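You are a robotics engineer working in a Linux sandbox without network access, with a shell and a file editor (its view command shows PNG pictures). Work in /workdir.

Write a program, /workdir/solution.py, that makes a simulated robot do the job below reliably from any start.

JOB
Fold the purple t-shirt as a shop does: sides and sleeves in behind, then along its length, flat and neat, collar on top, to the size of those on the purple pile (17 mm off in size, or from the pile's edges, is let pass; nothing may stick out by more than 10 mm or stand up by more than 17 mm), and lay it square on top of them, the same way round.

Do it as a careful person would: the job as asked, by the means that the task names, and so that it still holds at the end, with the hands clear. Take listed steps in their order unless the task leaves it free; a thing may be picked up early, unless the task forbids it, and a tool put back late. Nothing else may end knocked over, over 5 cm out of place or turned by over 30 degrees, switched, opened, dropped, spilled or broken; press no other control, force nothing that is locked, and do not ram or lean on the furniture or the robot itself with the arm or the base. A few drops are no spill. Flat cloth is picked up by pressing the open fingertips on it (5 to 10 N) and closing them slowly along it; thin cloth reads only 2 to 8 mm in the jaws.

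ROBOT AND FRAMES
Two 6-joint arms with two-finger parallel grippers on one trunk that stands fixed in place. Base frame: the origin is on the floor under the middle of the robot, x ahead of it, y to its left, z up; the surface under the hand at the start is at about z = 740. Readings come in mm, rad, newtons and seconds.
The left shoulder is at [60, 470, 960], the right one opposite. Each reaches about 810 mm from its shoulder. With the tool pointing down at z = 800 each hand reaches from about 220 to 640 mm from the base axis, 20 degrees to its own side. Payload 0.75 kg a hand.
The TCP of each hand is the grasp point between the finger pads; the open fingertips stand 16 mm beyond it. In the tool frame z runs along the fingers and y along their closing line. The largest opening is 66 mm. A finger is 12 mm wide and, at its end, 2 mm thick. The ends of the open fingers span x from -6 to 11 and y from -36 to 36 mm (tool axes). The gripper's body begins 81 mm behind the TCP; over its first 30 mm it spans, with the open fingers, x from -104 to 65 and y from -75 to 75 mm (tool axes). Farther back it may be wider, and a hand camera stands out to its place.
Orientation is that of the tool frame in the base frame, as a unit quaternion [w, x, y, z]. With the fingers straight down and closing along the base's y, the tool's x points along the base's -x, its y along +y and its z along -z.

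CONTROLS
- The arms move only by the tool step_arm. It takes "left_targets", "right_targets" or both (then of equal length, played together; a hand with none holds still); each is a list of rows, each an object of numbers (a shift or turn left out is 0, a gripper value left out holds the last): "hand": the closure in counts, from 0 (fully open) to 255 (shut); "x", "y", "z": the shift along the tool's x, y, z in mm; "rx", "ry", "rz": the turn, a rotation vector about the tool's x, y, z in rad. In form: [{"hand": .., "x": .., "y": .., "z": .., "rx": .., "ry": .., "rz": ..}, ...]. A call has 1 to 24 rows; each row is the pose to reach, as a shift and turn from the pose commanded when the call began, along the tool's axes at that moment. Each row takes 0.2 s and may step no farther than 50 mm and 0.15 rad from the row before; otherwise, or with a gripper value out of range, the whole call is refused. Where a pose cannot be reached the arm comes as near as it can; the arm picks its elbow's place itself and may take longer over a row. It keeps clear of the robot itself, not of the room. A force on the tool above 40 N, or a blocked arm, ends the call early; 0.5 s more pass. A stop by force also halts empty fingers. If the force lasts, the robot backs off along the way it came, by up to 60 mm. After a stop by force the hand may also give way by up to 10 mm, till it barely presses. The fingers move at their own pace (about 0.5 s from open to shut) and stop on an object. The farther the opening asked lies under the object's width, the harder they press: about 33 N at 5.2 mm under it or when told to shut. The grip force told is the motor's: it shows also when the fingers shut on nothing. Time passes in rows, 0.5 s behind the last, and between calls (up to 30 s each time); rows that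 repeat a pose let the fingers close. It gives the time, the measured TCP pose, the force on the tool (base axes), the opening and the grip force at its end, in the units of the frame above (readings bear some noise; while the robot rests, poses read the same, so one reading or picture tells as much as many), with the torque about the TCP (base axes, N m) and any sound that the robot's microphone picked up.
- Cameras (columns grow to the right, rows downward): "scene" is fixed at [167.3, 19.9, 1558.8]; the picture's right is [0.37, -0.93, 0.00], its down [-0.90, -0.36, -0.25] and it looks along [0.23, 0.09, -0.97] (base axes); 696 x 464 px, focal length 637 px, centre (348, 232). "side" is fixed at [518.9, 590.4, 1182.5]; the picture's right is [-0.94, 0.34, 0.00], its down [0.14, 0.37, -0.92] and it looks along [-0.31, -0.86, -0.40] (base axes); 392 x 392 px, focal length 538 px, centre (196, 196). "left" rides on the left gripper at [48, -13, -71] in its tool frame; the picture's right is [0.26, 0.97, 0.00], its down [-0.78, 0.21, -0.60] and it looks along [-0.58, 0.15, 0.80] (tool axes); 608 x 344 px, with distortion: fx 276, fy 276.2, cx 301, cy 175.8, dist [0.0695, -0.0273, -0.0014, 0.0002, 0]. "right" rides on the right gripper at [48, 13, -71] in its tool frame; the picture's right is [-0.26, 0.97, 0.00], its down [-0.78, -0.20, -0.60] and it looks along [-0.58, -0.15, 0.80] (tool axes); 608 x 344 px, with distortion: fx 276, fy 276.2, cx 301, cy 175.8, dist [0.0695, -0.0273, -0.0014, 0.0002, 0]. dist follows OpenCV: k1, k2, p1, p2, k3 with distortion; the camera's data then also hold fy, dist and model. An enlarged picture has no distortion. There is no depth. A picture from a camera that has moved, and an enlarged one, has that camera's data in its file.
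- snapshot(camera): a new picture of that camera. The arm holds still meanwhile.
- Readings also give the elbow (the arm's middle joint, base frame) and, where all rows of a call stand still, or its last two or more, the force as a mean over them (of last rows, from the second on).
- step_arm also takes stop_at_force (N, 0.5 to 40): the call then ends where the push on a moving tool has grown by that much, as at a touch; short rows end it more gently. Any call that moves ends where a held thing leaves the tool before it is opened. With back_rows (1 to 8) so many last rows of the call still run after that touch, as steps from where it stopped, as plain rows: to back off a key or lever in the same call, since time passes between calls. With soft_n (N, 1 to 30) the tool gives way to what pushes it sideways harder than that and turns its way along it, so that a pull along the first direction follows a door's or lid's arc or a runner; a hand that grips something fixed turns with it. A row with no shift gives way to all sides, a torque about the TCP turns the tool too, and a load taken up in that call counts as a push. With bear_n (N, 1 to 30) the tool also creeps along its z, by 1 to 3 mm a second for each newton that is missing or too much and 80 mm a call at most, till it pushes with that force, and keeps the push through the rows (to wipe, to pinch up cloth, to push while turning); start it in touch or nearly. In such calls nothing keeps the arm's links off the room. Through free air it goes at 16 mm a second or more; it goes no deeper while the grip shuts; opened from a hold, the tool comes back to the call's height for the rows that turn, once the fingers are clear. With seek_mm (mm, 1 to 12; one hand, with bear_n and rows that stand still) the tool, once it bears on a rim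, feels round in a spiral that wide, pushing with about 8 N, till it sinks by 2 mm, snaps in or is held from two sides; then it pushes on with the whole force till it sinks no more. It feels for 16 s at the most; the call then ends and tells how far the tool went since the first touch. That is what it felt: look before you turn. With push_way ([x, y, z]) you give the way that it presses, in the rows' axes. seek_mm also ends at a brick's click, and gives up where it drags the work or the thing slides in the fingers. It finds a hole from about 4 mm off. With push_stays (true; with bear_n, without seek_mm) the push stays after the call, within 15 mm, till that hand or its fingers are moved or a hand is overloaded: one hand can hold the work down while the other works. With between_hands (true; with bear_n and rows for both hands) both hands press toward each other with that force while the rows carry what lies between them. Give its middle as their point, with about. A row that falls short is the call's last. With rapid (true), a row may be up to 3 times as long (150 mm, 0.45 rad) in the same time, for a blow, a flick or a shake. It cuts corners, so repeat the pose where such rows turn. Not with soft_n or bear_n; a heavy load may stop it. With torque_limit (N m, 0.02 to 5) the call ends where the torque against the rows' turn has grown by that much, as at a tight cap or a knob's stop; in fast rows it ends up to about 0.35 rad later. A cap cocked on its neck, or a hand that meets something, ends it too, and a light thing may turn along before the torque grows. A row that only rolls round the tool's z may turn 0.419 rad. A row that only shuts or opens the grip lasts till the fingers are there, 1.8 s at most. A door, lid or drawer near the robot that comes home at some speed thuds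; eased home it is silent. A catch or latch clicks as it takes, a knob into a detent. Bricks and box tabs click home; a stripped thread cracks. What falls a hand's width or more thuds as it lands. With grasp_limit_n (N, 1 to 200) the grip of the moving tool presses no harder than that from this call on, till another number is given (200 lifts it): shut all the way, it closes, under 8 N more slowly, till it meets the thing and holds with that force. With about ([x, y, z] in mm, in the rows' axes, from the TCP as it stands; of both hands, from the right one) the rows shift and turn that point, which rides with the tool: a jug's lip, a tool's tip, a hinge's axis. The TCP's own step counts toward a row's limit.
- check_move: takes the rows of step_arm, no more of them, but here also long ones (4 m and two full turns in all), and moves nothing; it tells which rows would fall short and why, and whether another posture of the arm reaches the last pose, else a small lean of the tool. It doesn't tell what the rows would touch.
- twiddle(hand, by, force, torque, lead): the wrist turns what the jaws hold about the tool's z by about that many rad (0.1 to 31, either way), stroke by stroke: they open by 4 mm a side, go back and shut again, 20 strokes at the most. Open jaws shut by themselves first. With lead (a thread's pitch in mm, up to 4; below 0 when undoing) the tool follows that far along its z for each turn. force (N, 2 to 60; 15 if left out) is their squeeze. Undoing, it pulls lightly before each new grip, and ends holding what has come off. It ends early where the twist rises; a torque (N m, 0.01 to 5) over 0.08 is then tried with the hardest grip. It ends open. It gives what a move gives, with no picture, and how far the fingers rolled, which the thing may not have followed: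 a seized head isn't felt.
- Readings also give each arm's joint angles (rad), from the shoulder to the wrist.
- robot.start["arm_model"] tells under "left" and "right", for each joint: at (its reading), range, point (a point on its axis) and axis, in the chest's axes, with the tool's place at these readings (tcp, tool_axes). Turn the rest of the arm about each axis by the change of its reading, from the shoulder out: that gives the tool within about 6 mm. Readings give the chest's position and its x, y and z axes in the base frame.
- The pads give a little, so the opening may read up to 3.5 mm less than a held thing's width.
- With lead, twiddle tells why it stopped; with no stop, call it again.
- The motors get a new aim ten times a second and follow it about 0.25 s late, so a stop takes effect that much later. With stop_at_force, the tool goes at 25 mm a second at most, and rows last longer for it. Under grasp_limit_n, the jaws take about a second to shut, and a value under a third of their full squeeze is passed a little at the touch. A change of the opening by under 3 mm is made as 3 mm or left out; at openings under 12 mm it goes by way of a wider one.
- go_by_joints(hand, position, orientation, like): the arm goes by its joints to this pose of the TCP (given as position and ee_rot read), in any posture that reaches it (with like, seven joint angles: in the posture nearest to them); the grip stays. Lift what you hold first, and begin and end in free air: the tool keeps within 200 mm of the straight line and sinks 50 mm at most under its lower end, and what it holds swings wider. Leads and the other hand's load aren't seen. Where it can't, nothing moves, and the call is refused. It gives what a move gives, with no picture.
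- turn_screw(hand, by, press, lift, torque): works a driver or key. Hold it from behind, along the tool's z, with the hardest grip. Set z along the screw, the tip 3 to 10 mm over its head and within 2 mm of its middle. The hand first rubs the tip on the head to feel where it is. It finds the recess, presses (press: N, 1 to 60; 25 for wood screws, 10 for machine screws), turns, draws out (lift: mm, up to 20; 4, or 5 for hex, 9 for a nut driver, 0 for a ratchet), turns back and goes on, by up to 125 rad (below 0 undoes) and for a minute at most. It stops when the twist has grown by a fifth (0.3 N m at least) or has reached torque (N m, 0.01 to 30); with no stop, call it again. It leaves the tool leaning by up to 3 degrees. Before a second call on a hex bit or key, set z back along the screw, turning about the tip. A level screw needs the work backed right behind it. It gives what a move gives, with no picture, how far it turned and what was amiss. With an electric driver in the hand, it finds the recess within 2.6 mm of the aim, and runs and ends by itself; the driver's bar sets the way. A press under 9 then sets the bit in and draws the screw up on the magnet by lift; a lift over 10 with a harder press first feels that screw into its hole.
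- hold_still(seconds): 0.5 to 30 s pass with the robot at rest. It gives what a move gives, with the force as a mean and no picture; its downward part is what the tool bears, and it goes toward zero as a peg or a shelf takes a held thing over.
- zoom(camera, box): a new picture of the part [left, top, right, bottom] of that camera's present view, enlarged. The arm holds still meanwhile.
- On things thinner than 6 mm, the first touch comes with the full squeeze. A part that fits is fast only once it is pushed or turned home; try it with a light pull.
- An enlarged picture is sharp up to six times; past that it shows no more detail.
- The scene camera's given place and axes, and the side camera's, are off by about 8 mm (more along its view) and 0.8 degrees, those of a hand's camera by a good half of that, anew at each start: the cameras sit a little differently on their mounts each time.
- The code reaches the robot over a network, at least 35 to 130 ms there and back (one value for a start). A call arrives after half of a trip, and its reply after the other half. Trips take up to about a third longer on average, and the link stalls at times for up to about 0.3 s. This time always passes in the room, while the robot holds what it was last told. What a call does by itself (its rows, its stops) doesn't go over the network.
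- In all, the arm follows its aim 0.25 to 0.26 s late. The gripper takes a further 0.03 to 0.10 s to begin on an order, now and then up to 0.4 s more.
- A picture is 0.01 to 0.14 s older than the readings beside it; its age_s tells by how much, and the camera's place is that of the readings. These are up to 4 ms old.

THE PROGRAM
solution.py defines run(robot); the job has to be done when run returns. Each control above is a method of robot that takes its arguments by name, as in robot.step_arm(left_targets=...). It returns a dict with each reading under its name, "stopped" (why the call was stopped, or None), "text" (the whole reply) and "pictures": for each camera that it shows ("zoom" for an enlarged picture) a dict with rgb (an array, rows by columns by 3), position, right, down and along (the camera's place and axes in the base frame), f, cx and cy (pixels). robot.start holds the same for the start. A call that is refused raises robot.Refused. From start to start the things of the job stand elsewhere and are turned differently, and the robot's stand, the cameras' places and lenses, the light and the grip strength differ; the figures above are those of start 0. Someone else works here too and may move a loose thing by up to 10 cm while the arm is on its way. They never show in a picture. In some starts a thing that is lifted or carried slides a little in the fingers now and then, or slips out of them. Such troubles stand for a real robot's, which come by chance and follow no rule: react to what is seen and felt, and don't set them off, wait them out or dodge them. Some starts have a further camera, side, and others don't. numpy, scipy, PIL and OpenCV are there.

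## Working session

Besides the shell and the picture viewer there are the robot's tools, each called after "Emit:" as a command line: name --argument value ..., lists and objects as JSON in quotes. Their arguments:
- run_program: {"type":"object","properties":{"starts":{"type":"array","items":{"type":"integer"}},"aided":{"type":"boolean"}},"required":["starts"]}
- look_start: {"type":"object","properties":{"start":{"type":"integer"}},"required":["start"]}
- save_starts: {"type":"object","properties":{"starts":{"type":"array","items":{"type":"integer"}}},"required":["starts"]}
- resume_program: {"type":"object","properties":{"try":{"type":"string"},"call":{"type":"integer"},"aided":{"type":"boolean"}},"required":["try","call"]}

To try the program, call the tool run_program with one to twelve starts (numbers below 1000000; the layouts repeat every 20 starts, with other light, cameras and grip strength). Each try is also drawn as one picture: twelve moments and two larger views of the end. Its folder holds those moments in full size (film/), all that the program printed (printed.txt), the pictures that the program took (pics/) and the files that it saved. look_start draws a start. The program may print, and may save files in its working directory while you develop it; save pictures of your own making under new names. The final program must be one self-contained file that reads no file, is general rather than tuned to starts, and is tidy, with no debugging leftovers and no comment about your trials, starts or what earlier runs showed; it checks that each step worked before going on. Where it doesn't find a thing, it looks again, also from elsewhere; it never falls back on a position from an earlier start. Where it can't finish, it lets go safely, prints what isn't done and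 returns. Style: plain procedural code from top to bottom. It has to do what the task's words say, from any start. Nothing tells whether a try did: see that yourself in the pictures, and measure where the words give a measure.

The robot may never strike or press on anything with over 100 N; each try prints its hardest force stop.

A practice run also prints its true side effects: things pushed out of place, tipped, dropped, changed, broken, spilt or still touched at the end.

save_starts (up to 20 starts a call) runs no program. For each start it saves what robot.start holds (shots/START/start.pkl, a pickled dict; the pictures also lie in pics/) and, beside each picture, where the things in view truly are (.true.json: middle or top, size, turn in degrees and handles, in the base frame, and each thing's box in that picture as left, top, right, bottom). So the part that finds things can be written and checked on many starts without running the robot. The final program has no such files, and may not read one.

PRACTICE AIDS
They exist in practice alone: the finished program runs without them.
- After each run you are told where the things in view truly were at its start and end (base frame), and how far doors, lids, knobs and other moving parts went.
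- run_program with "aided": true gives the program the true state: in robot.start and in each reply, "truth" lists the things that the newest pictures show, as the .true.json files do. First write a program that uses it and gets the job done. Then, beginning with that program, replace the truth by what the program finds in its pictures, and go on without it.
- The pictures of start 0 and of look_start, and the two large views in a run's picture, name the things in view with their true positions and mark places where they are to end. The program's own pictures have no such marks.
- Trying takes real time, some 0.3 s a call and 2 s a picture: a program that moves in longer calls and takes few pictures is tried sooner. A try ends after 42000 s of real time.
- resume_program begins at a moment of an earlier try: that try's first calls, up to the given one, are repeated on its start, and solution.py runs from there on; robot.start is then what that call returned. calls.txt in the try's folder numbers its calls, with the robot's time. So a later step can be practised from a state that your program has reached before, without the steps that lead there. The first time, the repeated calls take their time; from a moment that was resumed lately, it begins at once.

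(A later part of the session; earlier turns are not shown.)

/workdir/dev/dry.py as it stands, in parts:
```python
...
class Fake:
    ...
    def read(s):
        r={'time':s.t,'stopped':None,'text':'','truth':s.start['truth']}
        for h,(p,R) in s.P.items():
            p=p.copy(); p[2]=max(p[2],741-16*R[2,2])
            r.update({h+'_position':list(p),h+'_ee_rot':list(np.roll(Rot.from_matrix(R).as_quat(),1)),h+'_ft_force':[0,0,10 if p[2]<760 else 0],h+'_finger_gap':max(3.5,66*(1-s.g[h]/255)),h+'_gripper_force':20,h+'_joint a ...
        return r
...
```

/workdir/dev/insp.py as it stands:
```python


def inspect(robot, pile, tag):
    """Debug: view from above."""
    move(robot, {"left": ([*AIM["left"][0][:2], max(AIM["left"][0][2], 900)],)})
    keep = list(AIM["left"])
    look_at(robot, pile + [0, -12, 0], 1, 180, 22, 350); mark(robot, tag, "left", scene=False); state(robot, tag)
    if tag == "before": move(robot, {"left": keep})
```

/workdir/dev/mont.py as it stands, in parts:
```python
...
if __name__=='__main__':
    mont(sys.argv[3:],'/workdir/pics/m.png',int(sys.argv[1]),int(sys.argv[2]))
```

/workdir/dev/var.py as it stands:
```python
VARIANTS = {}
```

```bash
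cd /workdir && sed -n 800,1180p solution.py
```

```text
    free = (STRIP - short) / 2 + 4 - HEM_HELD
    apex = TABLE + 0.87 * free

    def way(x, z, forward):
        sideways = offset * max(forward, 0) / 15
        return {hand: ([*(to_base(frame, [x, held[hand][1] + 6 * side + sideways]) + 0.7 * offsets[hand]), z],
                       hem_axes(frame[2], side, forward)) for hand, side in SIGN.items()}

    back = to_frame(frame, [DRAWN_TO, frame[1]])[0]
    move(robot, shifted(HANDS, [6, 0, 35]), way(HEM_HELD + 10, TABLE + 0.7 * free, -5), way(0, apex - 10, -5), step=30)
    move(robot, way(back, apex, -5), step=30)
    points = scene_edges(robot, TABLE + 5)
    expected = back + STRIP - 0.53 * free
    collar = collar_of(points, frame, expected, 60) or expected
    frame = (middle_line(points, frame, (collar - 170, collar - 35)) or [frame])[0]
    collar = collar_of(points, frame, collar) or collar

    end = collar - short - HEM_HELD
    foot = end - free
    move(robot, way(foot, apex, 0), step=30)
    move(robot, *[way(foot + share * free, TABLE + 22 + height * (apex - TABLE - 22), 15 * share)
                  for share, height in ((0.25, 0.92), (0.55, 0.64), (0.8, 0.32), (1, 0))], step=25)
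    make_up(robot, {hand: pose[0] for hand, pose in way(end, TABLE + 22, 15).items()}, (1, 1, 1), tolerance=4)
    move(robot, {**{hand: (AIM[hand][0] + [0, 0, 3], None, 24) for hand in HANDS}, "rows": 2})
    move(robot, way(end + 25, AIM["left"][0][2] + 6, 6), way(end + 15, 850, 0), step=20)
    withdraw(robot)
    return np.r_[to_base(frame, [collar - length / 2, 0]), frame[2]]


def locate_packet(robot, guess, length):
    """Frame and size of the folded shirt on the table."""
    box = np.array([(-1, -1), (-1, 1), (1, 1), (1, -1)]) * [length / 2, 90]
    for attempt in range(3):
        pic = picture(robot, "scene")
        if attempt:
            guess = search_shape(pic, box, TABLE + 8, guess[2] + np.arange(-24, 25, 4), around=guess[:2])
        found = measure_packet(edge_points(pic, TABLE + 8), guess, length)
        if found:
            return found
        stand_aside(robot, attempt)
    raise Failed("the fold along the length did not come out")


def press_crease(robot, packet, size):
    """Sets the springy fold along the length by pressing the open fingertips on it, from end to end."""
    for hand, side in SIGN.items():
        for across in (size[1] / 2 - 27, 21):
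            spot = to_base(packet, [9 - size[0] / 2, side * across])
            axes = leaning(hand, [*spot, TABLE], 90 + packet[2], bearing(spot - SHOULDER[hand][:2]))
            move(robot, {hand: ([*spot, 805], axes, 32)}, {hand: ([*spot, 785],)},
                 {hand: ([*spot, TABLE + 4 - 9 * give(hand, spot)],), "rows": 3}, {"rows": 1},
                 {hand: ([*spot, 805],), "rows": 2})
        withdraw(robot, [hand])


# ---------------------------------------------------------------- finding the pile

PILE_TOP = 782.0
PILE_EDGE = 774.0   # height of the rounded edges of the pile's top shirt
MODEL = {}          # per hand: the arm's model
OFFSETS = {}        # per hand: how far its joints and its camera's mount are turned from their readings


def posture(hand, angles):
    """The joints' axes (directions and points), the fingertip point and the tool rotation at these joint readings."""
    model = MODEL[hand]
    turn, shift, lines = np.array(NOW["chest axes"], float).T, np.array(NOW["chest position"], float), []
    for axis, point, at, angle in zip(model["axis"], model["point"], model["at"], angles):
        axis, point = turn @ axis / max(np.linalg.norm(axis), 1e-9), turn @ point + shift
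        lines.append((axis, point))
        step = Rot.from_rotvec(axis * (angle - at)).as_matrix()
        turn, shift = step @ turn, point + step @ (shift - point)
    axes = turn @ np.array(model["tool_axes"]).T
    directions, points = np.moveaxis(lines, 0, 1)
    tip = turn @ model["tcp"] + shift + TIP * axes[:, 2]
    return dict(tip=tip, tool=axes, turns=directions, shifts=np.cross(directions, tip - points))


def aim_for(hand, tip, axes):
    """The pose to command so that the fingers truly come to this one."""
    angles = np.array(NOW[hand + "_joint angles"], float)
    for _ in range(15):
        arm = posture(hand, angles)
        miss = np.r_[tip - arm["tip"], WRIST * Rot.from_matrix(axes @ arm["tool"].T).as_rotvec()]
        effect = np.c_[arm["shifts"], WRIST * arm["turns"]]
        step = np.linalg.solve(effect @ effect.T + 400 * np.eye(7), effect @ miss)
        angles += step / max(1, np.abs(step).max() / 0.35)
    offsets = OFFSETS[hand][:7]
    return tip - offsets @ arm["shifts"], Rot.from_rotvec(-offsets @ arm["turns"]).as_matrix() @ axes


def corrected(pic, offsets):
    """The hand camera's picture with the place and axes that follow from the offsets."""
    turn = Rot.from_rotvec(offsets[:7] @ pic["turns"] + pic["axes"] @ offsets[7:]).as_matrix()
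    place = pic["tip"] + offsets[:7] @ pic["shifts"] + turn @ (pic["place"] - pic["tip"])
    return {**pic, "place": place, "axes": turn @ pic["axes"]}


def finger_mask(pic, hand):
    """Mask of the open fingers, with a margin, in a picture of their hand's camera."""
    mask = np.zeros(pic["rgb"].shape[:2], np.uint8)
    finger = np.array([(x, y, z) for z, xs, ys in ((TIP + 1, (-5, 7), (32, 36)), (-42, (-22, 18), (32, 54)))
                       for x in xs for y in ys])
    for side in (1, -1):
        corners = project(pic, finger * [1, side, 1], MOUNT[hand], pic["tool"].T @ pic["axes"])
        cv2.fillConvexPoly(mask, cv2.convexHull(corners.astype(np.int32)), 1)
    return cv2.dilate(mask, np.ones((7, 7)))


def pile_in(pic, side):
    """The largest patch of cloth on that side that has the size of a folded shirt:
    the pixels of its outline and print, and its rough frame. None if there is none."""
    purple, wood = colour_masks(pic, darkest=18)
    wood[pic["fingers"] > 0] = 0
    _, labels, stats, _ = cv2.connectedComponentsWithStats(purple)
    for label in 1 + np.argsort(-stats[1:, 4])[:4]:
        contours = cv2.findContours((labels == label).astype(np.uint8), cv2.RETR_LIST, cv2.CHAIN_APPROX_NONE)[0]
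        px = np.vstack(contours).reshape(-1, 2)
        middle, size, turn = cv2.minAreaRect(on_plane(pic, px, PILE_EDGE).astype(np.float32))
        if side * middle[1] > 250 and 130 < min(size) and max(size) < 300:
            return on_table_border(px, wood, 3), np.r_[middle, (turn + 45) % 90 - 45]
    return None


def measure_packet(points, frame, length=None):
    """Frame (middle and direction of the collar) and size of a folded shirt from its edge points; None if unseen.
    Where its length is given, the collar need not be in view."""
    for _ in range(2):
        seen = middle_line(points, frame, (-85, 70))
        if seen is None:
            return None
        frame, half = seen
        fold, collar = end_of(points, frame, (-150, -95), (0, 65), 35), collar_of(points, frame, 112)
        if fold is None or (collar is None and length is None):
            return None
        collar = fold + length if collar is None else collar
        middle = (fold + collar) / 2
        frame = np.r_[to_base(frame, [middle, 0]), frame[2]]
    return frame, np.array([collar - fold, 2 * np.polyval(half, middle)])


def look_at(robot, place, side, toward=180, tilt=25, height=320):
    """A picture from the hand on that side, taken from nearly straight above the place."""
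    hand = HANDS[side < 0]
    axes = facing(toward - 105, tilt, toward, side=side)
    sight = axes @ [-0.49, 0.125 * side, 0.87]
    lead = sight[:2] / -sight[2] * height
    lead *= min(1, 75 / np.linalg.norm(lead))
    tip = np.r_[place[:2] - lead, PILE_TOP + height] - axes @ (MOUNT[hand] - [0, 0, TIP])
    move(robot, {hand: (tip, axes, 66)})
    pic = {**picture(robot, hand), **posture(hand, NOW[hand + "_joint angles"])}
    return {**pic, "fingers": finger_mask(pic, hand)}


def fit_offsets(pics, piles):
    """The offsets with which the pictures, taken in unlike postures, agree on the pile."""
    spread = np.radians([0.01, 0.6, 0.01, 0.6, 2.5, 2.5, 2.5, 0.4, 0.4, 0.4])
    box = np.array([(-100, -85), (-100, 85), (100, 85), (100, -85)])
    boxes = [project(pic, np.c_[to_base(frame, box), [PILE_EDGE] * 4], pic["place"], pic["axes"])
             for pic, (_, frame) in zip(pics, piles)]

    def roughly(x):
        places = np.array([on_plane(corrected(pic, x * spread), px, PILE_EDGE) for pic, px in zip(pics, boxes)])
        return np.r_[(places - places.mean(0)).ravel() / 4, x]

    def finely(x):
        first, *others = [on_plane(corrected(pic, x * spread), px, PILE_EDGE + 2) for pic, (px, _) in zip(pics, piles)]
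        apart = cKDTree(first).query(np.vstack([points[::max(1, len(points) // 150)] for points in others]))[0]
        return np.r_[apart * 100 / np.sqrt(first.var(0).sum()), 3 * x]

    x = least_squares(roughly, np.zeros(10), loss="soft_l1").x
    for scale in (5, 2):
        x = least_squares(finely, x, bounds=(-6, 6), loss="cauchy", f_scale=scale, max_nfev=25).x
    return x * spread


def measure_pile(pic, side):
    """Frame and size of the pile in a picture from above; None if it is not wholly seen."""
    pic = corrected(pic, OFFSETS[HANDS[side < 0]])
    seen = pile_in(pic, side)
    return seen and measure_packet(on_plane(pic, seen[0], PILE_EDGE), seen[1])


def find_pile(robot):
    """Looks for the pile on both sides of the shirt, then from several postures, which also tells how far
    that hand truly is from its readings. Returns the pile's frame, its shirts' size and its side."""
    for side, x, y in ((1, 370, 455), (1, 440, 340), (1, 370, 600), (-1, 310, 400)):
        hand = HANDS[side < 0]
        pics = [look_at(robot, np.array([x, side * y]), side, tilt=22, height=365)]
        seen = pile_in(pics[0], side)
        if seen is not None:
            rough = seen[1]
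            across = 90 + side * rough[2]
            for view in ((180, 25, 320), (180, 30, 250), (across, 30, 290), (across, 58, 290), (across, 58, 230)):
                pics.append(look_at(robot, rough, side, *view))
            pics = [pic for pic in pics[1:] + pics[:1] if pile_in(pic, side)]
            OFFSETS[hand] = fit_offsets(pics, [pile_in(pic, side) for pic in pics])
            found = measure_pile(pics[0], side) if len(pics) > 3 else None
            if found:
                withdraw(robot, [hand])
                return *found, side
        withdraw(robot, [hand])
    raise Failed("the pile was not found")


def pile_reach(pic, pile, side, z):
    """How far from the pile's middle its cloth reaches at that height, to each of the four sides; None if unseen."""
    pic = corrected(pic, OFFSETS[HANDS[side < 0]])
    seen = pile_in(pic, side)
    if seen is None or len(seen[0]) < 20:
        return None
    points = to_frame(pile, on_plane(pic, seen[0], z))
    return np.percentile(np.c_[points, -points], 98, axis=0)


def pile_again(robot, pile, side):
    """The pile's frame, side and reach now; if it is not where it was, it is looked for anew."""
    for _ in range(3):
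        pic = look_at(robot, pile, side)
        found = measure_pile(pic, side)
        if found and np.abs(found[0] - pile).max() < 7:
            withdraw(robot)
            return pile, side, pile_reach(pic, pile, side, PILE_EDGE)
        pile, _, side = find_pile(robot)
    raise Failed("the pile could not be placed")


# ---------------------------------------------------------------- laying it on the pile

SCOOP_TILT, SCOOP_OPENING = 58.0, 56.0
SCOOP_DEPTH = 48.0   # how far the lower finger goes in under the packet's edge
SCOOP_X = 10.0       # how far from the packet's middle, toward the collar, its weight is balanced


def lower_finger(axes, opening):
    """From between the fingertips to the lower one."""
    return -np.sign(axes[2, 1]) * axes[:, 1] * (opening / 2 + 1)


def page_axes(turn, tilt, side):
    """Rotation of the hand that holds the packet's side edge, from a tilt of -58 on the table to +62 on the pile."""
    across = 90 + side * turn
    return facing(across, tilt, across, side=side) @ Rot.from_euler("y", -10, degrees=True).as_matrix()


def take_packet(robot, guess, length, side):
    """The hand on the pile's side slides its lower finger under that edge of the packet, while the other one
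    holds the packet down, and shuts. Returns the packet's frame and size, and the held point in that frame."""
    hand, other = HANDS[::side]
    packet, size = locate_packet(robot, guess, length)
    axes = page_axes(packet[2], -SCOOP_TILT, side)
    inward, sideways = unit(bearing(axes[:, 2])), unit(bearing(axes[:, 2]) + 90)
    goal = to_base(packet, [SCOOP_X, side * (size[1] / 2 - SCOOP_DEPTH)])
    axes = aim_for(hand, np.r_[goal, TABLE + 25], axes)[1]

    def lower_tip():
        return tip_of(hand) + lower_finger(tool_pose(hand)[1], SCOOP_OPENING)

    # Feel for the table beside the packet: a true touch bends the lower finger, which the opening shows.
    beside = goal - (SCOOP_DEPTH + 30) * inward
    move(robot, *[{hand: (np.r_[beside, z] - lower_finger(axes, SCOOP_OPENING), axes, SCOOP_OPENING)}
                  for z in (820, 775, 760)])
    free_gap = NOW[hand + "_finger_gap"]
    for _ in range(5):
        move(robot, shifted([hand], [0, 0, -25]), step=5, stop_at_force=8)
        if NOW[hand + "_finger_gap"] < free_gap - 0.25:
            break
    else:
        raise Slipped("the table was not felt")
    upper = 2 * tip_of(hand) - lower_tip()
    seen = fingertip_in(picture(robot, "scene"), upper + [0, 0, TABLE + 1 - lower_tip()[2]], bearing(inward))
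    error = (aim_for(hand, upper, axes)[0] - upper)[:2] if seen is None else upper[:2] - seen
    goal = goal + error

    spot = to_base(packet, [SCOOP_X, -25 * side])
    outward = bearing(spot - SHOULDER[other][:2])
    move(robot, {other: ([*spot, 830], leaning(other, [*spot, TABLE], (outward + 90) % 180, outward), 40)},
         {other: ([*spot, 785],)}, {other: ([*spot, TABLE + 6],), "rows": 3})

    # The finger only skims the table, and moves from side to side so that the cloth does not cling to it.
    edge = AIM[hand][0] + np.r_[goal - (SCOOP_DEPTH + 6) * inward - lower_tip()[:2], 0]
    ways = []
    for k in range(1, 10):
        shift = (SCOOP_DEPTH + 6) * k / 9 * inward + 20 * (-1) ** k * (k < 9) * sideways
        ways.append({hand: (edge + np.r_[shift, np.interp(k / 9, [0.3, 0.8], [0, 4])],), "rows": 2})
    move(robot, {hand: (edge,), "rows": 4})
    move(robot, *ways)
    make_up(robot, {hand: tip_of(hand) + np.r_[goal - lower_tip()[:2], 0]}, tolerance=4)
    move(robot, {hand: ([*(lower_tip()[:2] + 2 * inward), tip_of(hand)[2] - 4], None, 0), "rows": 4}, {"rows": 2},
         grasp_limit_n=30)
    if NOW[hand + "_finger_gap"] < 3:
        draw_out(robot, hand)
        raise Slipped("the fingers did not get under the cloth")
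    held = to_frame(packet, tip_of(hand)[:2] - error) + [0, 8 * side]
    withdraw(robot, [other])
    return packet, size, held


def draw_out(robot, hand):
    """Lifts the upper finger off the cloth and draws the lower one out from under it."""
    move(robot, {hand: (AIM[hand][0] - lower_finger(AIM[hand][1], 16), None, 22), "rows": 3})
    back = -unit(bearing(AIM[hand][1][:, 2]))
    move(robot, shifted([hand], np.r_[80 * back, 4]), shifted([hand], np.r_[95 * back, 60]), step=18)


def turn_onto_pile(robot, guess, length, pile, side):
    """Draws the packet across the pile by its edge and turns it back like a page, so that its front comes up.
    It is lifted just enough not to push the pile's near edge, and passes the upright quickly and with its lower edge
    resting on the table, so that the flaps in it cannot drop out."""
    hand = HANDS[side < 0]
    packet, size, held = take_packet(robot, guess, length, side)
    hanging, half = abs(held[1]) + size[1] / 2, size[1] / 2
    pile = np.r_[to_base(pile, [-3, -2 * side]), pile[2]]

    def way(across, height, tilt):
        tip = np.r_[to_base(pile, [held[0], side * across]), PILE_TOP + height]
        while stretch(hand, tip, page_axes(pile[2], tilt, side)) > 571 and abs(tilt) > 2:
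            tilt -= np.sign(tilt)
        return {hand: aim_for(hand, tip, page_axes(pile[2], tilt, side))}

    low = hanging - (PILE_TOP - TABLE) - 16
    move(robot, {hand: ([*(tip_of(hand)[:2] + [0, 40 * side]), TABLE + 78], page_axes(packet[2], -50, side))},
         way(-half - 40, 52, -52), way(-half + 20, 85, -54), way(half - 60, hanging - 29, -52), way(half + 15, 84, -38),
         way(half + 90, 76, -14), way(half + 117, low, 10), way(half + 60, low + 1, 34), way(half - 15, low + 6, 58),
         way(half - 75, 70, 66), way(half - hanging + 14, 46, 64), way(half - hanging, 24, 62), step=90, rapid=True)
    if not holds(hand):
        raise Slipped("the shirt slipped out of the fingers")
    end = np.r_[to_base(pile, held * [1, -1]), PILE_TOP + 24]
    make_up(robot, {hand: aim_for(hand, end, AIM[hand][1])[0]}, (1, 1, 1), tolerance=3.5)
    draw_out(robot, hand)


def pat_down(robot, pile, side):
    """Presses flat, with a light touch, what the grip and the turn have raised."""
    hand = HANDS[side < 0]
    for x, y in ((10, -58), (65, -52), (-62, -55), (-72, 0), (-62, 55), (0, 58), (60, 52), (35, 5)):
        spot = to_base(pile, [x, side * y])
        axes = facing(90 + pile[2], np.clip((330 - spot[0]) / 3, 0, 28), 180)
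        up, near, down = (aim_for(hand, np.r_[spot, PILE_TOP + z], axes) for z in (70, 36, -4))
        move(robot, {hand: (*up, 32)}, {hand: near, "rows": 2})
        move(robot, {hand: down}, step=5, stop_at_force=4)
        move(robot, {hand: up, "rows": 3})


def check_pile(robot, pile, side, before):
    """Looks whether the table is clear of the shirt, and from above whether the pile has kept its outline."""
    move(robot, shifted([HANDS[side < 0]], [0, 0, 50]))
    reach = pile_reach(look_at(robot, pile, side), pile, side, PILE_TOP + 20)
    if reach is None:
        reach = pile_reach(look_at(robot, pile, side, 90 + side * pile[2], 30, 290), pile, side, PILE_TOP + 20)
    withdraw(robot)
    scene = picture(robot, "scene")
    purple = np.abs(to_frame(pile, on_plane(scene, np.argwhere(colour_masks(scene)[0])[:, ::-1], PILE_TOP)))
    beside = (purple > before[:2] + 55).any(1) & (np.linalg.norm(purple, axis=1) < 550)
    if reach is None or beside.sum() > 300:
        raise Failed("the shirt does not lie neatly on the pile")
    if (reach - before).max() > 20:
        raise Failed(f"the shirt stands out from the pile by about {(reach - before).max():.0f} mm")



# ---------------------------------------------------------------- the job

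def run(robot):
    NOW.update(robot.start)
    MODEL.update(robot.start["arm_model"])
    for hand in HANDS:
        AIM[hand] = [*tool_pose(hand), 66]
    to_do = ["folding the sides in", "folding the shirt along its length", "laying it square on the pile"]
    try:
        frame = survey(robot)
        pile, size, side = find_pile(robot)

        # The pile's rounded edges make its shirts look smaller than they are. The hem is folded a little narrower
        # than the shoulders, and away from the side that will be gripped, so that it stays hidden behind them.
        length, width = size + [9, 4]
        taper = 14 / SHOULDER_X
        wanted = np.array([taper, width / 2 - taper * (SHOULDER_X - 95)])
        creases = {}
        frame, creases[-1] = with_retries(robot, fold_side, frame, creases, -1, wanted)
        frame, creases[1] = with_retries(robot, fold_side, frame, creases, 1, 2 * wanted - creases[-1])
```

```bash
cd /workdir/dev && cat > mk.sh <<'EOF'
#!/bin/bash
cd /workdir/dev
if [ "$1" = final ]; then cat p[1-7]_*.py | grep -v '#D$' | python3 -c "import sys,re; sys.stdout.write(re.sub(r'\n{4,}', '\n\n\n', sys.stdin.read()).rstrip('\n') + '\n')" > ../solution.py
else cat p[1-7]_*.py insp.py keys.py var.py dbg.py > ../solution.py; fi
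python3 -m py_compile ../solution.py; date
EOF
./mk.sh final; cd ..; wc -l solution.py; tail -30 solution.py; md5sum solution.py; mkdir -p dev/final049; cp solution.py dev/final049/; cp dev/p[1-7]_*.py dev/final049/
```

```text
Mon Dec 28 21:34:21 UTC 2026
1195 solution.py
    try:
        frame = survey(robot)
        pile, size, side = find_pile(robot)

        # The pile's rounded edges make its shirts look smaller than they are. The hem is folded a little narrower
        # than the shoulders, and away from the side that will be gripped, so that it stays hidden behind them.
        length, width = size + [9, 4]
        taper = 14 / SHOULDER_X
        wanted = np.array([taper, width / 2 - taper * (SHOULDER_X - 95)])
        creases = {}
        frame, creases[-1] = with_retries(robot, fold_side, frame, creases, -1, wanted)
        frame, creases[1] = with_retries(robot, fold_side, frame, creases, 1, 2 * wanted - creases[-1])
        to_do.pop(0)

        packet = with_retries(robot, fold_length, frame, creases, length, -4 * side)
        packet, made = locate_packet(robot, packet, length)
        press_crease(robot, packet, made)
        to_do.pop(0)

        pile, side, reach = pile_again(robot, pile, side)
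        with_retries(robot, turn_onto_pile, packet, length, pile, side)
        pat_down(robot, pile, side)
        check_pile(robot, pile, side, reach)
        print("The shirt lies folded on the pile.")
    except (Failed, robot.Refused) as trouble:
        print(f"Not done: {', '.join(to_do)} ({trouble}).")
        try:
            put_down(robot)
        except (Failed, robot.Refused):
            print("The hands could not be taken clear.")
66099cb3e01c7b057bf6f8127f1d50e4  solution.py
```

Emit:
run_program --starts '[300,301,302,303,304,305,306,307,308,309,310,311]'

```text
start 300: the program ran to its end; ended at 197 s after 143 calls; force stops 0; side effects: none; picture: runs/049_start300/film.png
truly, at the start (base frame, mm): purple t-shirt middle [431.0, 20.0, 742.0], its own corners (two of the hem, then the upper outer ends) [[200.0, -147.0, 742.0], [200.0, 186.0, 742.0], [546.0, 272.0, 743.0], [546.0, -232.0, 743.0]], the middle of its top edge [634.0, 20.0, 742.0], 100% lying open; folded purple t-shirt middle [380.0, 494.0, 771.0], turned -59.0 degrees; folded purple t-shirt middle [392.0, 489.0, 750.0], turned -62.0 degrees; confetti tube middle [570.0, -474.0, 845.0], turned -95.0 degrees; bubble tub middle [568.0, -467.0, 1172.0], turned -89.0 degrees; confetti tube middle [575.0, -557.0, 845.0], turned -88.0 degrees
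truly, at the end (base frame, mm): purple t-shirt middle [375.0, 488.0, 793.0], its own corners (two of the hem, then the upper outer ends) [[424.0, 588.0, 788.0], [451.0, 512.0, 787.0], [396.0, 556.0, 792.0], [440.0, 476.0, 806.0]], the middle of its top edge [445.0, 538.0, 783.0], 28% lying open; folded purple t-shirt middle [381.0, 493.0, 771.0], turned -59.0 degrees; folded purple t-shirt middle [392.0, 489.0, 750.0], turned -62.0 degrees; confetti tube middle [570.0, -474.0, 845.0], turned -95.0 degrees; bubble tub middle [568.0, -467.0, 1172.0], turned -89.0 degrees; confetti tube middle [575.0, -557.0, 845.0], turned -88.0 degrees
The shirt lies folded on the pile.

start 301: the program ran to its end; ended at 205 s after 136 calls; force stops 0; side effects: none; picture: runs/049_start301/film.png
truly, at the start (base frame, mm): purple t-shirt middle [431.0, 20.0, 742.0], its own corners (two of the hem, then the upper outer ends) [[200.0, -147.0, 742.0], [200.0, 186.0, 742.0], [546.0, 272.0, 743.0], [546.0, -232.0, 743.0]], the middle of its top edge [634.0, 20.0, 742.0], 100% lying open; folded purple t-shirt middle [449.0, 488.0, 771.0], turned -88.0 degrees; folded purple t-shirt middle [460.0, 482.0, 750.0], turned -90.0 degrees; bubble tub middle [568.0, -467.0, 1172.0], turned -89.0 degrees
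truly, at the end (base frame, mm): purple t-shirt middle [446.0, 483.0, 793.0], its own corners (two of the hem, then the upper outer ends) [[532.0, 533.0, 786.0], [520.0, 466.0, 786.0], [499.0, 530.0, 795.0], [495.0, 434.0, 806.0]], the middle of its top edge [543.0, 504.0, 783.0], 28% lying open; folded purple t-shirt middle [449.0, 488.0, 771.0], turned -88.0 degrees; folded purple t-shirt middle [460.0, 482.0, 750.0], turned -90.0 degrees; confetti tube middle [570.0, -474.0, 845.0], turned -95.0 degrees; bubble tub middle [568.0, -467.0, 1172.0], turned -89.0 degrees; confetti tube middle [575.0, -557.0, 845.0], turned -88.0 degrees
The shirt lies folded on the pile.

start 302: the program ran to its end; ended at 193 s after 141 calls; force stops 0; side effects: none; picture: runs/049_start302/film.png
truly, at the start (base frame, mm): purple t-shirt middle [431.0, 20.0, 742.0], its own corners (two of the hem, then the upper outer ends) [[200.0, -147.0, 742.0], [200.0, 186.0, 742.0], [546.0, 272.0, 743.0], [546.0, -232.0, 743.0]], the middle of its top edge [634.0, 20.0, 742.0], 100% lying open; folded purple t-shirt middle [455.0, 488.0, 771.0], turned -69.0 degrees; folded purple t-shirt middle [468.0, 486.0, 750.0], turned -71.0 degrees
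truly, at the end (base frame, mm): purple t-shirt middle [442.0, 484.0, 793.0], its own corners (two of the hem, then the upper outer ends) [[504.0, 579.0, 786.0], [509.0, 486.0, 790.0], [472.0, 537.0, 787.0], [505.0, 488.0, 796.0]], the middle of its top edge [552.0, 527.0, 783.0], 29% lying open; folded purple t-shirt middle [455.0, 489.0, 771.0], turned -70.0 degrees; folded purple t-shirt middle [468.0, 486.0, 750.0], turned -71.0 degrees; confetti tube middle [570.0, -474.0, 845.0], turned -95.0 degrees
The shirt lies folded on the pile.

start 303: the program ran to its end; ended at 203 s after 138 calls; force stops 1, the hardest at 42 N; side effects: none; picture: runs/049_start303/film.png
truly, at the start (base frame, mm): purple t-shirt middle [431.0, 20.0, 742.0], its own corners (two of the hem, then the upper outer ends) [[200.0, -147.0, 742.0], [200.0, 186.0, 742.0], [546.0, 272.0, 743.0], [546.0, -232.0, 743.0]], the middle of its top edge [634.0, 20.0, 742.0], 100% lying open; folded purple t-shirt middle [357.0, 418.0, 771.0], turned -108.0 degrees; folded purple t-shirt middle [363.0, 409.0, 750.0], turned -111.0 degrees
truly, at the end (base frame, mm): purple t-shirt middle [333.0, 420.0, 792.0], its own corners (two of the hem, then the upper outer ends) [[437.0, 469.0, 787.0], [374.0, 374.0, 793.0], [405.0, 449.0, 788.0], [357.0, 352.0, 797.0]], the middle of its top edge [434.0, 404.0, 783.0], 30% lying open; folded purple t-shirt middle [357.0, 418.0, 771.0], turned -108.0 degrees; folded purple t-shirt middle [363.0, 409.0, 750.0], turned -111.0 degrees; confetti tube middle [570.0, -474.0, 845.0], turned -95.0 degrees; confetti tube middle [575.0, -557.0, 845.0], turned -88.0 degrees
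The shirt lies folded on the pile.

start 304: the program ran to its end; ended at 215 s after 147 calls; force stops 0; side effects: none; picture: runs/049_start304/film.png
truly, at the start (base frame, mm): purple t-shirt middle [431.0, 20.0, 742.0], its own corners (two of the hem, then the upper outer ends) [[200.0, -147.0, 742.0], [200.0, 186.0, 742.0], [546.0, 272.0, 743.0], [546.0, -232.0, 743.0]], the middle of its top edge [634.0, 20.0, 742.0], 100% lying open; folded purple t-shirt middle [319.0, 380.0, 771.0], turned -68.0 degrees; folded purple t-shirt middle [332.0, 377.0, 750.0], turned -70.0 degrees
truly, at the end (base frame, mm): purple t-shirt middle [316.0, 378.0, 793.0], its own corners (two of the hem, then the upper outer ends) [[380.0, 470.0, 793.0], [380.0, 391.0, 784.0], [352.0, 444.0, 792.0], [365.0, 343.0, 808.0]], the middle of its top edge [396.0, 417.0, 783.0], 27% lying open; folded purple t-shirt middle [319.0, 380.0, 771.0], turned -68.0 degrees; confetti tube middle [570.0, -474.0, 845.0], turned -95.0 degrees; confetti tube middle [575.0, -557.0, 845.0], turned -88.0 degrees
The shirt lies folded on the pile.

start 305: the program ran to its end; ended at 196 s after 136 calls; force stops 0; side effects: none; picture: runs/049_start305/film.png
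truly, at the start (base frame, mm): purple t-shirt middle [431.0, 20.0, 742.0], its own corners (two of the hem, then the upper outer ends) [[200.0, -147.0, 742.0], [200.0, 186.0, 742.0], [546.0, 272.0, 743.0], [546.0, -232.0, 743.0]], the middle of its top edge [634.0, 20.0, 742.0], 100% lying open; confetti tube middle [570.0, -474.0, 845.0], turned -95.0 degrees
truly, at the end (base frame, mm): purple t-shirt middle [410.0, 484.0, 792.0], its own corners (two of the hem, then the upper outer ends) [[532.0, 490.0, 787.0], [456.0, 430.0, 794.0], [472.0, 487.0, 786.0], [415.0, 425.0, 799.0]], the middle of its top edge [502.0, 431.0, 786.0], 29% lying open; folded purple t-shirt middle [415.0, 473.0, 771.0], turned -118.0 degrees; folded purple t-shirt middle [420.0, 468.0, 750.0], turned -121.0 degrees; confetti tube middle [570.0, -474.0, 845.0], turned -95.0 degrees; confetti tube middle [575.0, -557.0, 845.0], turned -88.0 degrees
The shirt lies folded on the pile.

start 306: the program ran to its end; ended at 193 s after 134 calls; force stops 0; side effects: none; picture: runs/049_start306/film.png
truly, at the start (base frame, mm): purple t-shirt middle [431.0, 20.0, 742.0], its own corners (two of the hem, then the upper outer ends) [[200.0, -147.0, 742.0], [200.0, 186.0, 742.0], [546.0, 272.0, 743.0], [546.0, -232.0, 743.0]], the middle of its top edge [634.0, 20.0, 742.0], 100% lying open; folded purple t-shirt middle [321.0, 401.0, 771.0], turned -94.0 degrees; folded purple t-shirt middle [331.0, 388.0, 750.0], turned -97.0 degrees
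truly, at the end (base frame, mm): purple t-shirt middle [316.0, 398.0, 793.0], its own corners (two of the hem, then the upper outer ends) [[422.0, 446.0, 786.0], [395.0, 375.0, 788.0], [369.0, 445.0, 794.0], [346.0, 348.0, 801.0]], the middle of its top edge [429.0, 396.0, 783.0], 28% lying open; folded purple t-shirt middle [321.0, 401.0, 771.0], turned -94.0 degrees; folded purple t-shirt middle [331.0, 388.0, 750.0], turned -97.0 degrees; confetti tube middle [570.0, -474.0, 845.0], turned -95.0 degrees; confetti tube middle [575.0, -557.0, 845.0], turned -88.0 degrees
The shirt lies folded on the pile.

start 307: the program ran to its end; ended at 207 s after 134 calls; force stops 0; side effects: none; picture: runs/049_start307/film.png
truly, at the start (base frame, mm): purple t-shirt middle [431.0, 20.0, 742.0], its own corners (two of the hem, then the upper outer ends) [[200.0, -147.0, 742.0], [200.0, 186.0, 742.0], [546.0, 272.0, 743.0], [546.0, -232.0, 743.0]], the middle of its top edge [634.0, 20.0, 742.0], 100% lying open
truly, at the end (base frame, mm): purple t-shirt middle [366.0, 479.0, 793.0], its own corners (two of the hem, then the upper outer ends) [[438.0, 568.0, 789.0], [451.0, 485.0, 790.0], [388.0, 546.0, 791.0], [417.0, 434.0, 799.0]], the middle of its top edge [474.0, 520.0, 783.0], 29% lying open; folded purple t-shirt middle [378.0, 486.0, 771.0], turned -71.0 degrees; folded purple t-shirt middle [391.0, 485.0, 750.0], turned -73.0 degrees; confetti tube middle [570.0, -474.0, 845.0], turned -95.0 degrees; confetti tube middle [575.0, -557.0, 845.0], turned -88.0 degrees
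The shirt lies folded on the pile.

start 308: the program ran to its end; ended at 194 s after 135 calls; force stops 0; side effects: none; picture: runs/049_start308/film.png
truly, at the start (base frame, mm): purple t-shirt middle [431.0, 20.0, 742.0], its own corners (two of the hem, then the upper outer ends) [[200.0, -147.0, 742.0], [200.0, 186.0, 742.0], [546.0, 272.0, 743.0], [546.0, -232.0, 743.0]], the middle of its top edge [634.0, 20.0, 742.0], 100% lying open; folded purple t-shirt middle [398.0, 431.0, 771.0], turned -93.0 degrees; folded purple t-shirt middle [408.0, 419.0, 750.0], turned -96.0 degrees
truly, at the end (base frame, mm): purple t-shirt middle [386.0, 429.0, 793.0], its own corners (two of the hem, then the upper outer ends) [[478.0, 481.0, 786.0], [465.0, 402.0, 785.0], [437.0, 468.0, 795.0], [426.0, 377.0, 805.0]], the middle of its top edge [489.0, 438.0, 783.0], 28% lying open; folded purple t-shirt middle [398.0, 431.0, 771.0], turned -93.0 degrees; folded purple t-shirt middle [408.0, 419.0, 750.0], turned -96.0 degrees; confetti tube middle [570.0, -474.0, 845.0], turned -95.0 degrees; confetti tube middle [575.0, -557.0, 845.0], turned -88.0 degrees
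The shirt lies folded on the pile.

start 309: the program ran to its end; ended at 205 s after 139 calls; force stops 0; side effects: none; picture: runs/049_start309/film.png
truly, at the start (base frame, mm): purple t-shirt middle [431.0, 20.0, 742.0], its own corners (two of the hem, then the upper outer ends) [[200.0, -147.0, 742.0], [200.0, 186.0, 742.0], [546.0, 272.0, 743.0], [546.0, -232.0, 743.0]], the middle of its top edge [634.0, 20.0, 742.0], 100% lying open
truly, at the end (base frame, mm): purple t-shirt middle [350.0, 511.0, 790.0], its own corners (two of the hem, then the upper outer ends) [[432.0, 583.0, 787.0], [427.0, 505.0, 792.0], [389.0, 569.0, 796.0], [398.0, 471.0, 792.0]], the middle of its top edge [440.0, 541.0, 783.0], 27% lying open; folded purple t-shirt middle [337.0, 558.0, 771.0], turned -66.0 degrees; confetti tube middle [570.0, -474.0, 845.0], turned -95.0 degrees; confetti tube middle [575.0, -557.0, 845.0], turned -88.0 degrees
Not done: laying it square on the pile (the shirt stands out from the pile by about 36 mm).

start 310: the program ran to its end; ended at 210 s after 138 calls; force stops 0; side effects: none; picture: runs/049_start310/film.png
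truly, at the start (base frame, mm): purple t-shirt middle [431.0, 20.0, 742.0], its own corners (two of the hem, then the upper outer ends) [[200.0, -147.0, 742.0], [200.0, 186.0, 742.0], [546.0, 272.0, 743.0], [546.0, -232.0, 743.0]], the middle of its top edge [634.0, 20.0, 742.0], 100% lying open; folded purple t-shirt middle [385.0, 513.0, 771.0], turned -82.0 degrees; folded purple t-shirt middle [399.0, 512.0, 750.0], turned -85.0 degrees; bubble tub middle [568.0, -467.0, 1172.0], turned -89.0 degrees
truly, at the end (base frame, mm): purple t-shirt middle [374.0, 513.0, 792.0], its own corners (two of the hem, then the upper outer ends) [[457.0, 587.0, 786.0], [447.0, 515.0, 789.0], [423.0, 569.0, 790.0], [420.0, 478.0, 799.0]], the middle of its top edge [461.0, 534.0, 784.0], 29% lying open; folded purple t-shirt middle [386.0, 511.0, 771.0], turned -82.0 degrees; confetti tube middle [570.0, -474.0, 845.0], turned -95.0 degrees; bubble tub middle [568.0, -467.0, 1172.0], turned -89.0 degrees; confetti tube middle [575.0, -557.0, 845.0], turned -88.0 degrees
The shirt lies folded on the pile.

start 311: the program ran to its end; ended at 196 s after 136 calls; force stops 0; side effects: none; picture: runs/049_start311/film.png
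truly, at the start (base frame, mm): purple t-shirt middle [431.0, 20.0, 742.0], its own corners (two of the hem, then the upper outer ends) [[200.0, -147.0, 742.0], [200.0, 186.0, 742.0], [546.0, 272.0, 743.0], [546.0, -232.0, 743.0]], the middle of its top edge [634.0, 20.0, 742.0], 100% lying open; folded purple t-shirt middle [330.0, 419.0, 771.0], turned -59.0 degrees; folded purple t-shirt middle [342.0, 414.0, 750.0], turned -61.0 degrees
truly, at the end (base frame, mm): purple t-shirt middle [328.0, 414.0, 793.0], its own corners (two of the hem, then the upper outer ends) [[388.0, 510.0, 786.0], [398.0, 436.0, 790.0], [347.0, 473.0, 793.0], [385.0, 393.0, 802.0]], the middle of its top edge [416.0, 461.0, 784.0], 28% lying open; folded purple t-shirt middle [330.0, 419.0, 771.0], turned -59.0 degrees; folded purple t-shirt middle [342.0, 414.0, 750.0], turned -61.0 degrees; confetti tube middle [570.0, -474.0, 845.0], turned -95.0 degrees; confetti tube middle [575.0, -557.0, 845.0], turned -88.0 degrees
The shirt lies folded on the pile.
```

```bash
cd /workdir && ls runs/049_start309 runs/049_start309/pics runs/049_start309/film | head -100; cat runs/049_start309/calls.txt | tail -50 | cut -c1-200
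```

```text
runs/049_start309:
calls.txt
film
film.png
pics
printed.txt
solution.py

runs/049_start309/film:
00_0s.png
01_10s.png
02_31s.png
03_44s.png
04_60s.png
05_75s.png
06_91s.png
07_109s.png
08_128s.png
09_145s.png
10_182s.png
11_205s.png

runs/049_start309/pics:
000_left.json
000_left.png
000_right.json
000_right.png
000_scene.json
000_scene.png
000_side.json
000_side.png
002_scene.json
002_scene.png
003_scene.json
003_scene.png
004_left.json
004_left.png
005_right.json
005_right.png
007_left.json
007_left.png
008_right.json
008_right.png
010_left.json
010_left.png
011_right.json
011_right.png
012_left.json
012_left.png
013_right.json
013_right.png
016_scene.json
016_scene.png
018_left.json
018_left.png
020_left.json
020_left.png
022_left.json
022_left.png
025_left.json
025_left.png
027_left.json
027_left.png
029_left.json
029_left.png
032_scene.json
032_scene.png
038_scene.json
038_scene.png
040_left.json
040_left.png
041_right.json
041_right.png
048_scene.json
048_scene.png
053_scene.json
053_scene.png
054_scene.json
054_scene.png
060_scene.json
060_scene.png
062_right.json
062_right.png
063_left.json
063_left.png
065_right.json
065_right.png
066_left.json
066_left.png
075_scene.json
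075_scene.png
080_scene.json
080_scene.png
081_scene.json
081_scene.png
083_left.json
083_left.png
084_right.json
084_right.png
093_scene.json
90 117.1 s step_arm
91 121.2 s step_arm
92 124.2 s step_arm
93 126.6 s step_arm
94 128.4 s step_arm
95 128.5 s snapshot
96 130.6 s step_arm
97 130.7 s snapshot
98 133.5 s step_arm
99 135.5 s step_arm
100 135.6 s snapshot
101 139.1 s step_arm
102 140.5 s step_arm
103 144.8 s step_arm
104 146.6 s step_arm
105 149.4 s step_arm
106 153.5 s step_arm
107 154.7 s step_arm
108 157.1 s step_arm
109 159.9 s step_arm
110 161.9 s step_arm
111 163.1 s step_arm
112 164.6 s step_arm
113 166.8 s step_arm
114 168.1 s step_arm
115 169.9 s step_arm
116 172.1 s step_arm
117 173.3 s step_arm
118 174.7 s step_arm
119 176.9 s step_arm
120 178.1 s step_arm
121 179.7 s step_arm
122 181.8 s step_arm
123 183.1 s step_arm
124 184.5 s step_arm
125 186.8 s step_arm
126 188.0 s step_arm
127 189.4 s step_arm
128 191.8 s step_arm
129 193.0 s step_arm
130 194.4 s step_arm
131 196.6 s step_arm
132 197.8 s step_arm
133 198.8 s step_arm
134 200.7 s step_arm
135 200.8 s snapshot
136 202.8 s step_arm
137 202.9 s snapshot
138 204.1 s step_arm
139 205.1 s step_arm
```

View /workdir/runs/049_start309/film.png

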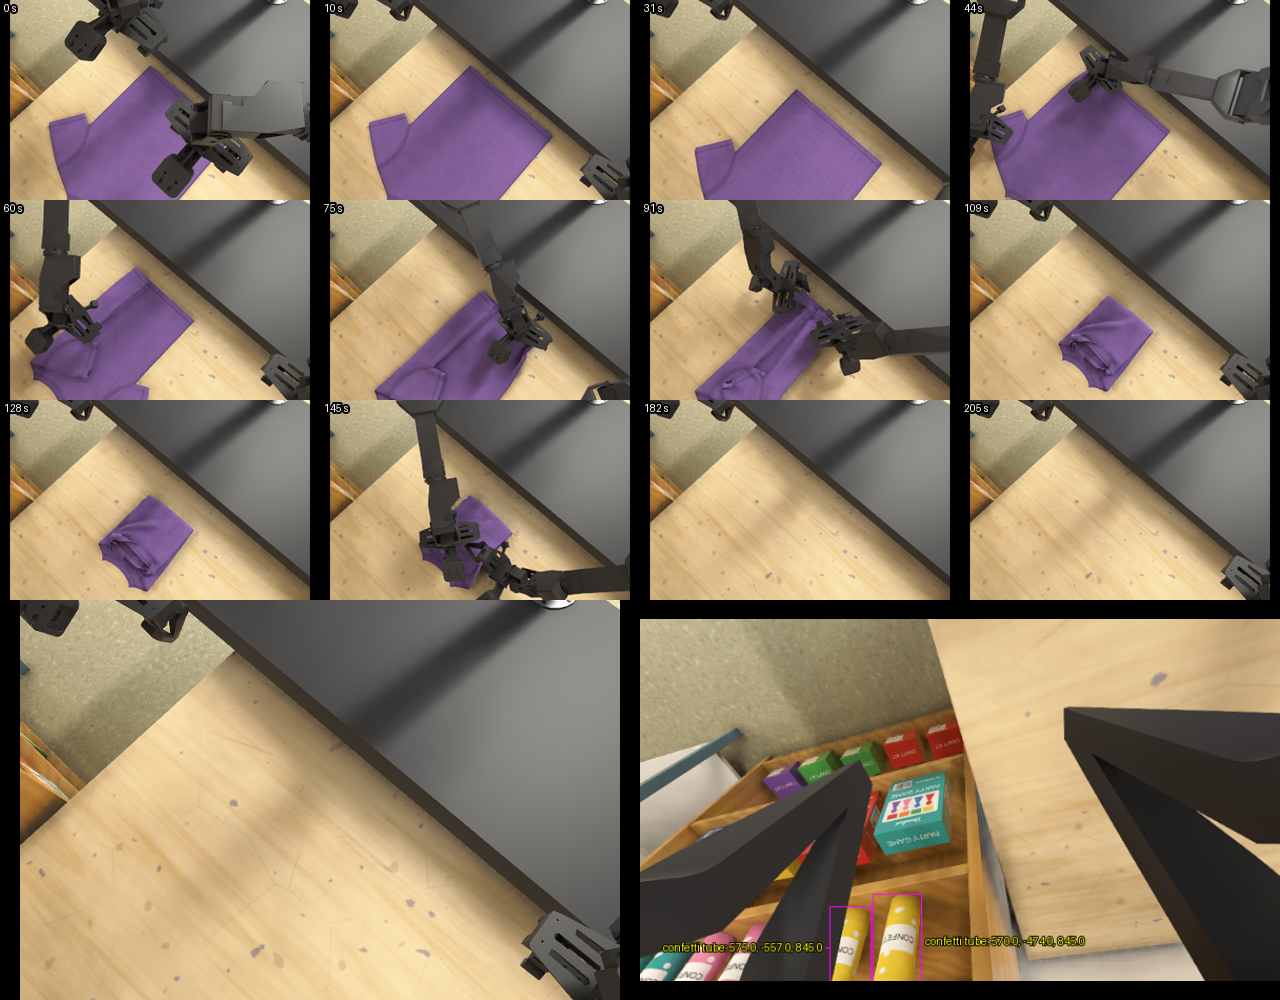

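```bash
cd /workdir/dev && cat > fin.py <<'EOF'
#!/usr/bin/env python3
# fin.py RUN s1,s2,... [k]: montage of the last left pictures of final-build runs (k: also the one before)
import sys, glob, cv2, numpy as np
run=int(sys.argv[1]); starts=[int(s) for s in sys.argv[2].split(',')]
both=len(sys.argv)>3
tiles=[]
for s in starts:
    fs=sorted(glob.glob(f'/workdir/runs/{run:03d}_start{s}/pics/*_left.png'))
    for f in (fs[-2:] if both else fs[-1:]):
        im=cv2.imread(f)
        g=im.astype(np.float32); g=g*min(2.5,110/max(np.median(g),1)); im=np.clip(g,0,255).astype(np.uint8)
        im=im[:, 104:504]; im=cv2.resize(im,None,fx=1.1,fy=1.1,interpolation=cv2.INTER_CUBIC)
        cv2.putText(im,f'{s} {f[-12:-9]}',(5,20),0,0.7,(0,255,255),2)
        tiles.append(im)
C=4 if len(tiles)>6 else (3 if len(tiles)>4 else 2)
while len(tiles)%C: tiles.append(np.zeros_like(tiles[0]))
cv2.imwrite('/workdir/pics/m.png',np.vstack([np.hstack(tiles[i:i+C]) for i in range(0,len(tiles),C)]))
EOF
python3 fin.py 49 300,301,302,303,304,305,306,307,308,309,310,311; cat vt.py | head -70; cat ../runs/049_start309/printed.txt
```

```text
# vt.py RUN s1,s2,... [tag] : views from above, in the (final true) pile frame
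from look import *
import sys,re
exec(open('p1_base.py').read())
run=int(sys.argv[1]); ims=[]; tag=sys.argv[3] if len(sys.argv)>3 else 'after'
for s in map(int,sys.argv[2].split(',')):
    L=load(run,s); T=[t for x in L[::-1] for t in x[1].get('truth',[])]
    p=[t for t in T if t['name'].startswith('folded') and t['centre'][2]>760][0]; c=np.r_[p['centre'][:2],p['yaw']+90]
    t=[t for t in T if t['name']=='purple t-shirt'][0]; I=lambda a:np.round(to_frame(c,np.array(a)[...,:2])).astype(int).tolist()
    print(s,'own',I(t['own_corners']),'neck',I(t['neck']),'top',t['top_z'],'c',I(t['centre']),t['centre'][2],'corners',I(t['corners']))
    P=pics(L,tag,'left')
    if not P: continue
    im=bright(top(P[-1],c[0]-190,c[0]+190,c[1]-190,c[1]+190,1.2,797))
    M=cv2.getRotationMatrix2D((228,228),-c[2],1); ims.append(lab(cv2.warpAffine(im,M,(456,456))[43:413,43:413],s))
mont(ims,'../pics/m.png',370,4)
Not done: laying it square on the pile (the shirt stands out from the pile by about 36 mm).
```

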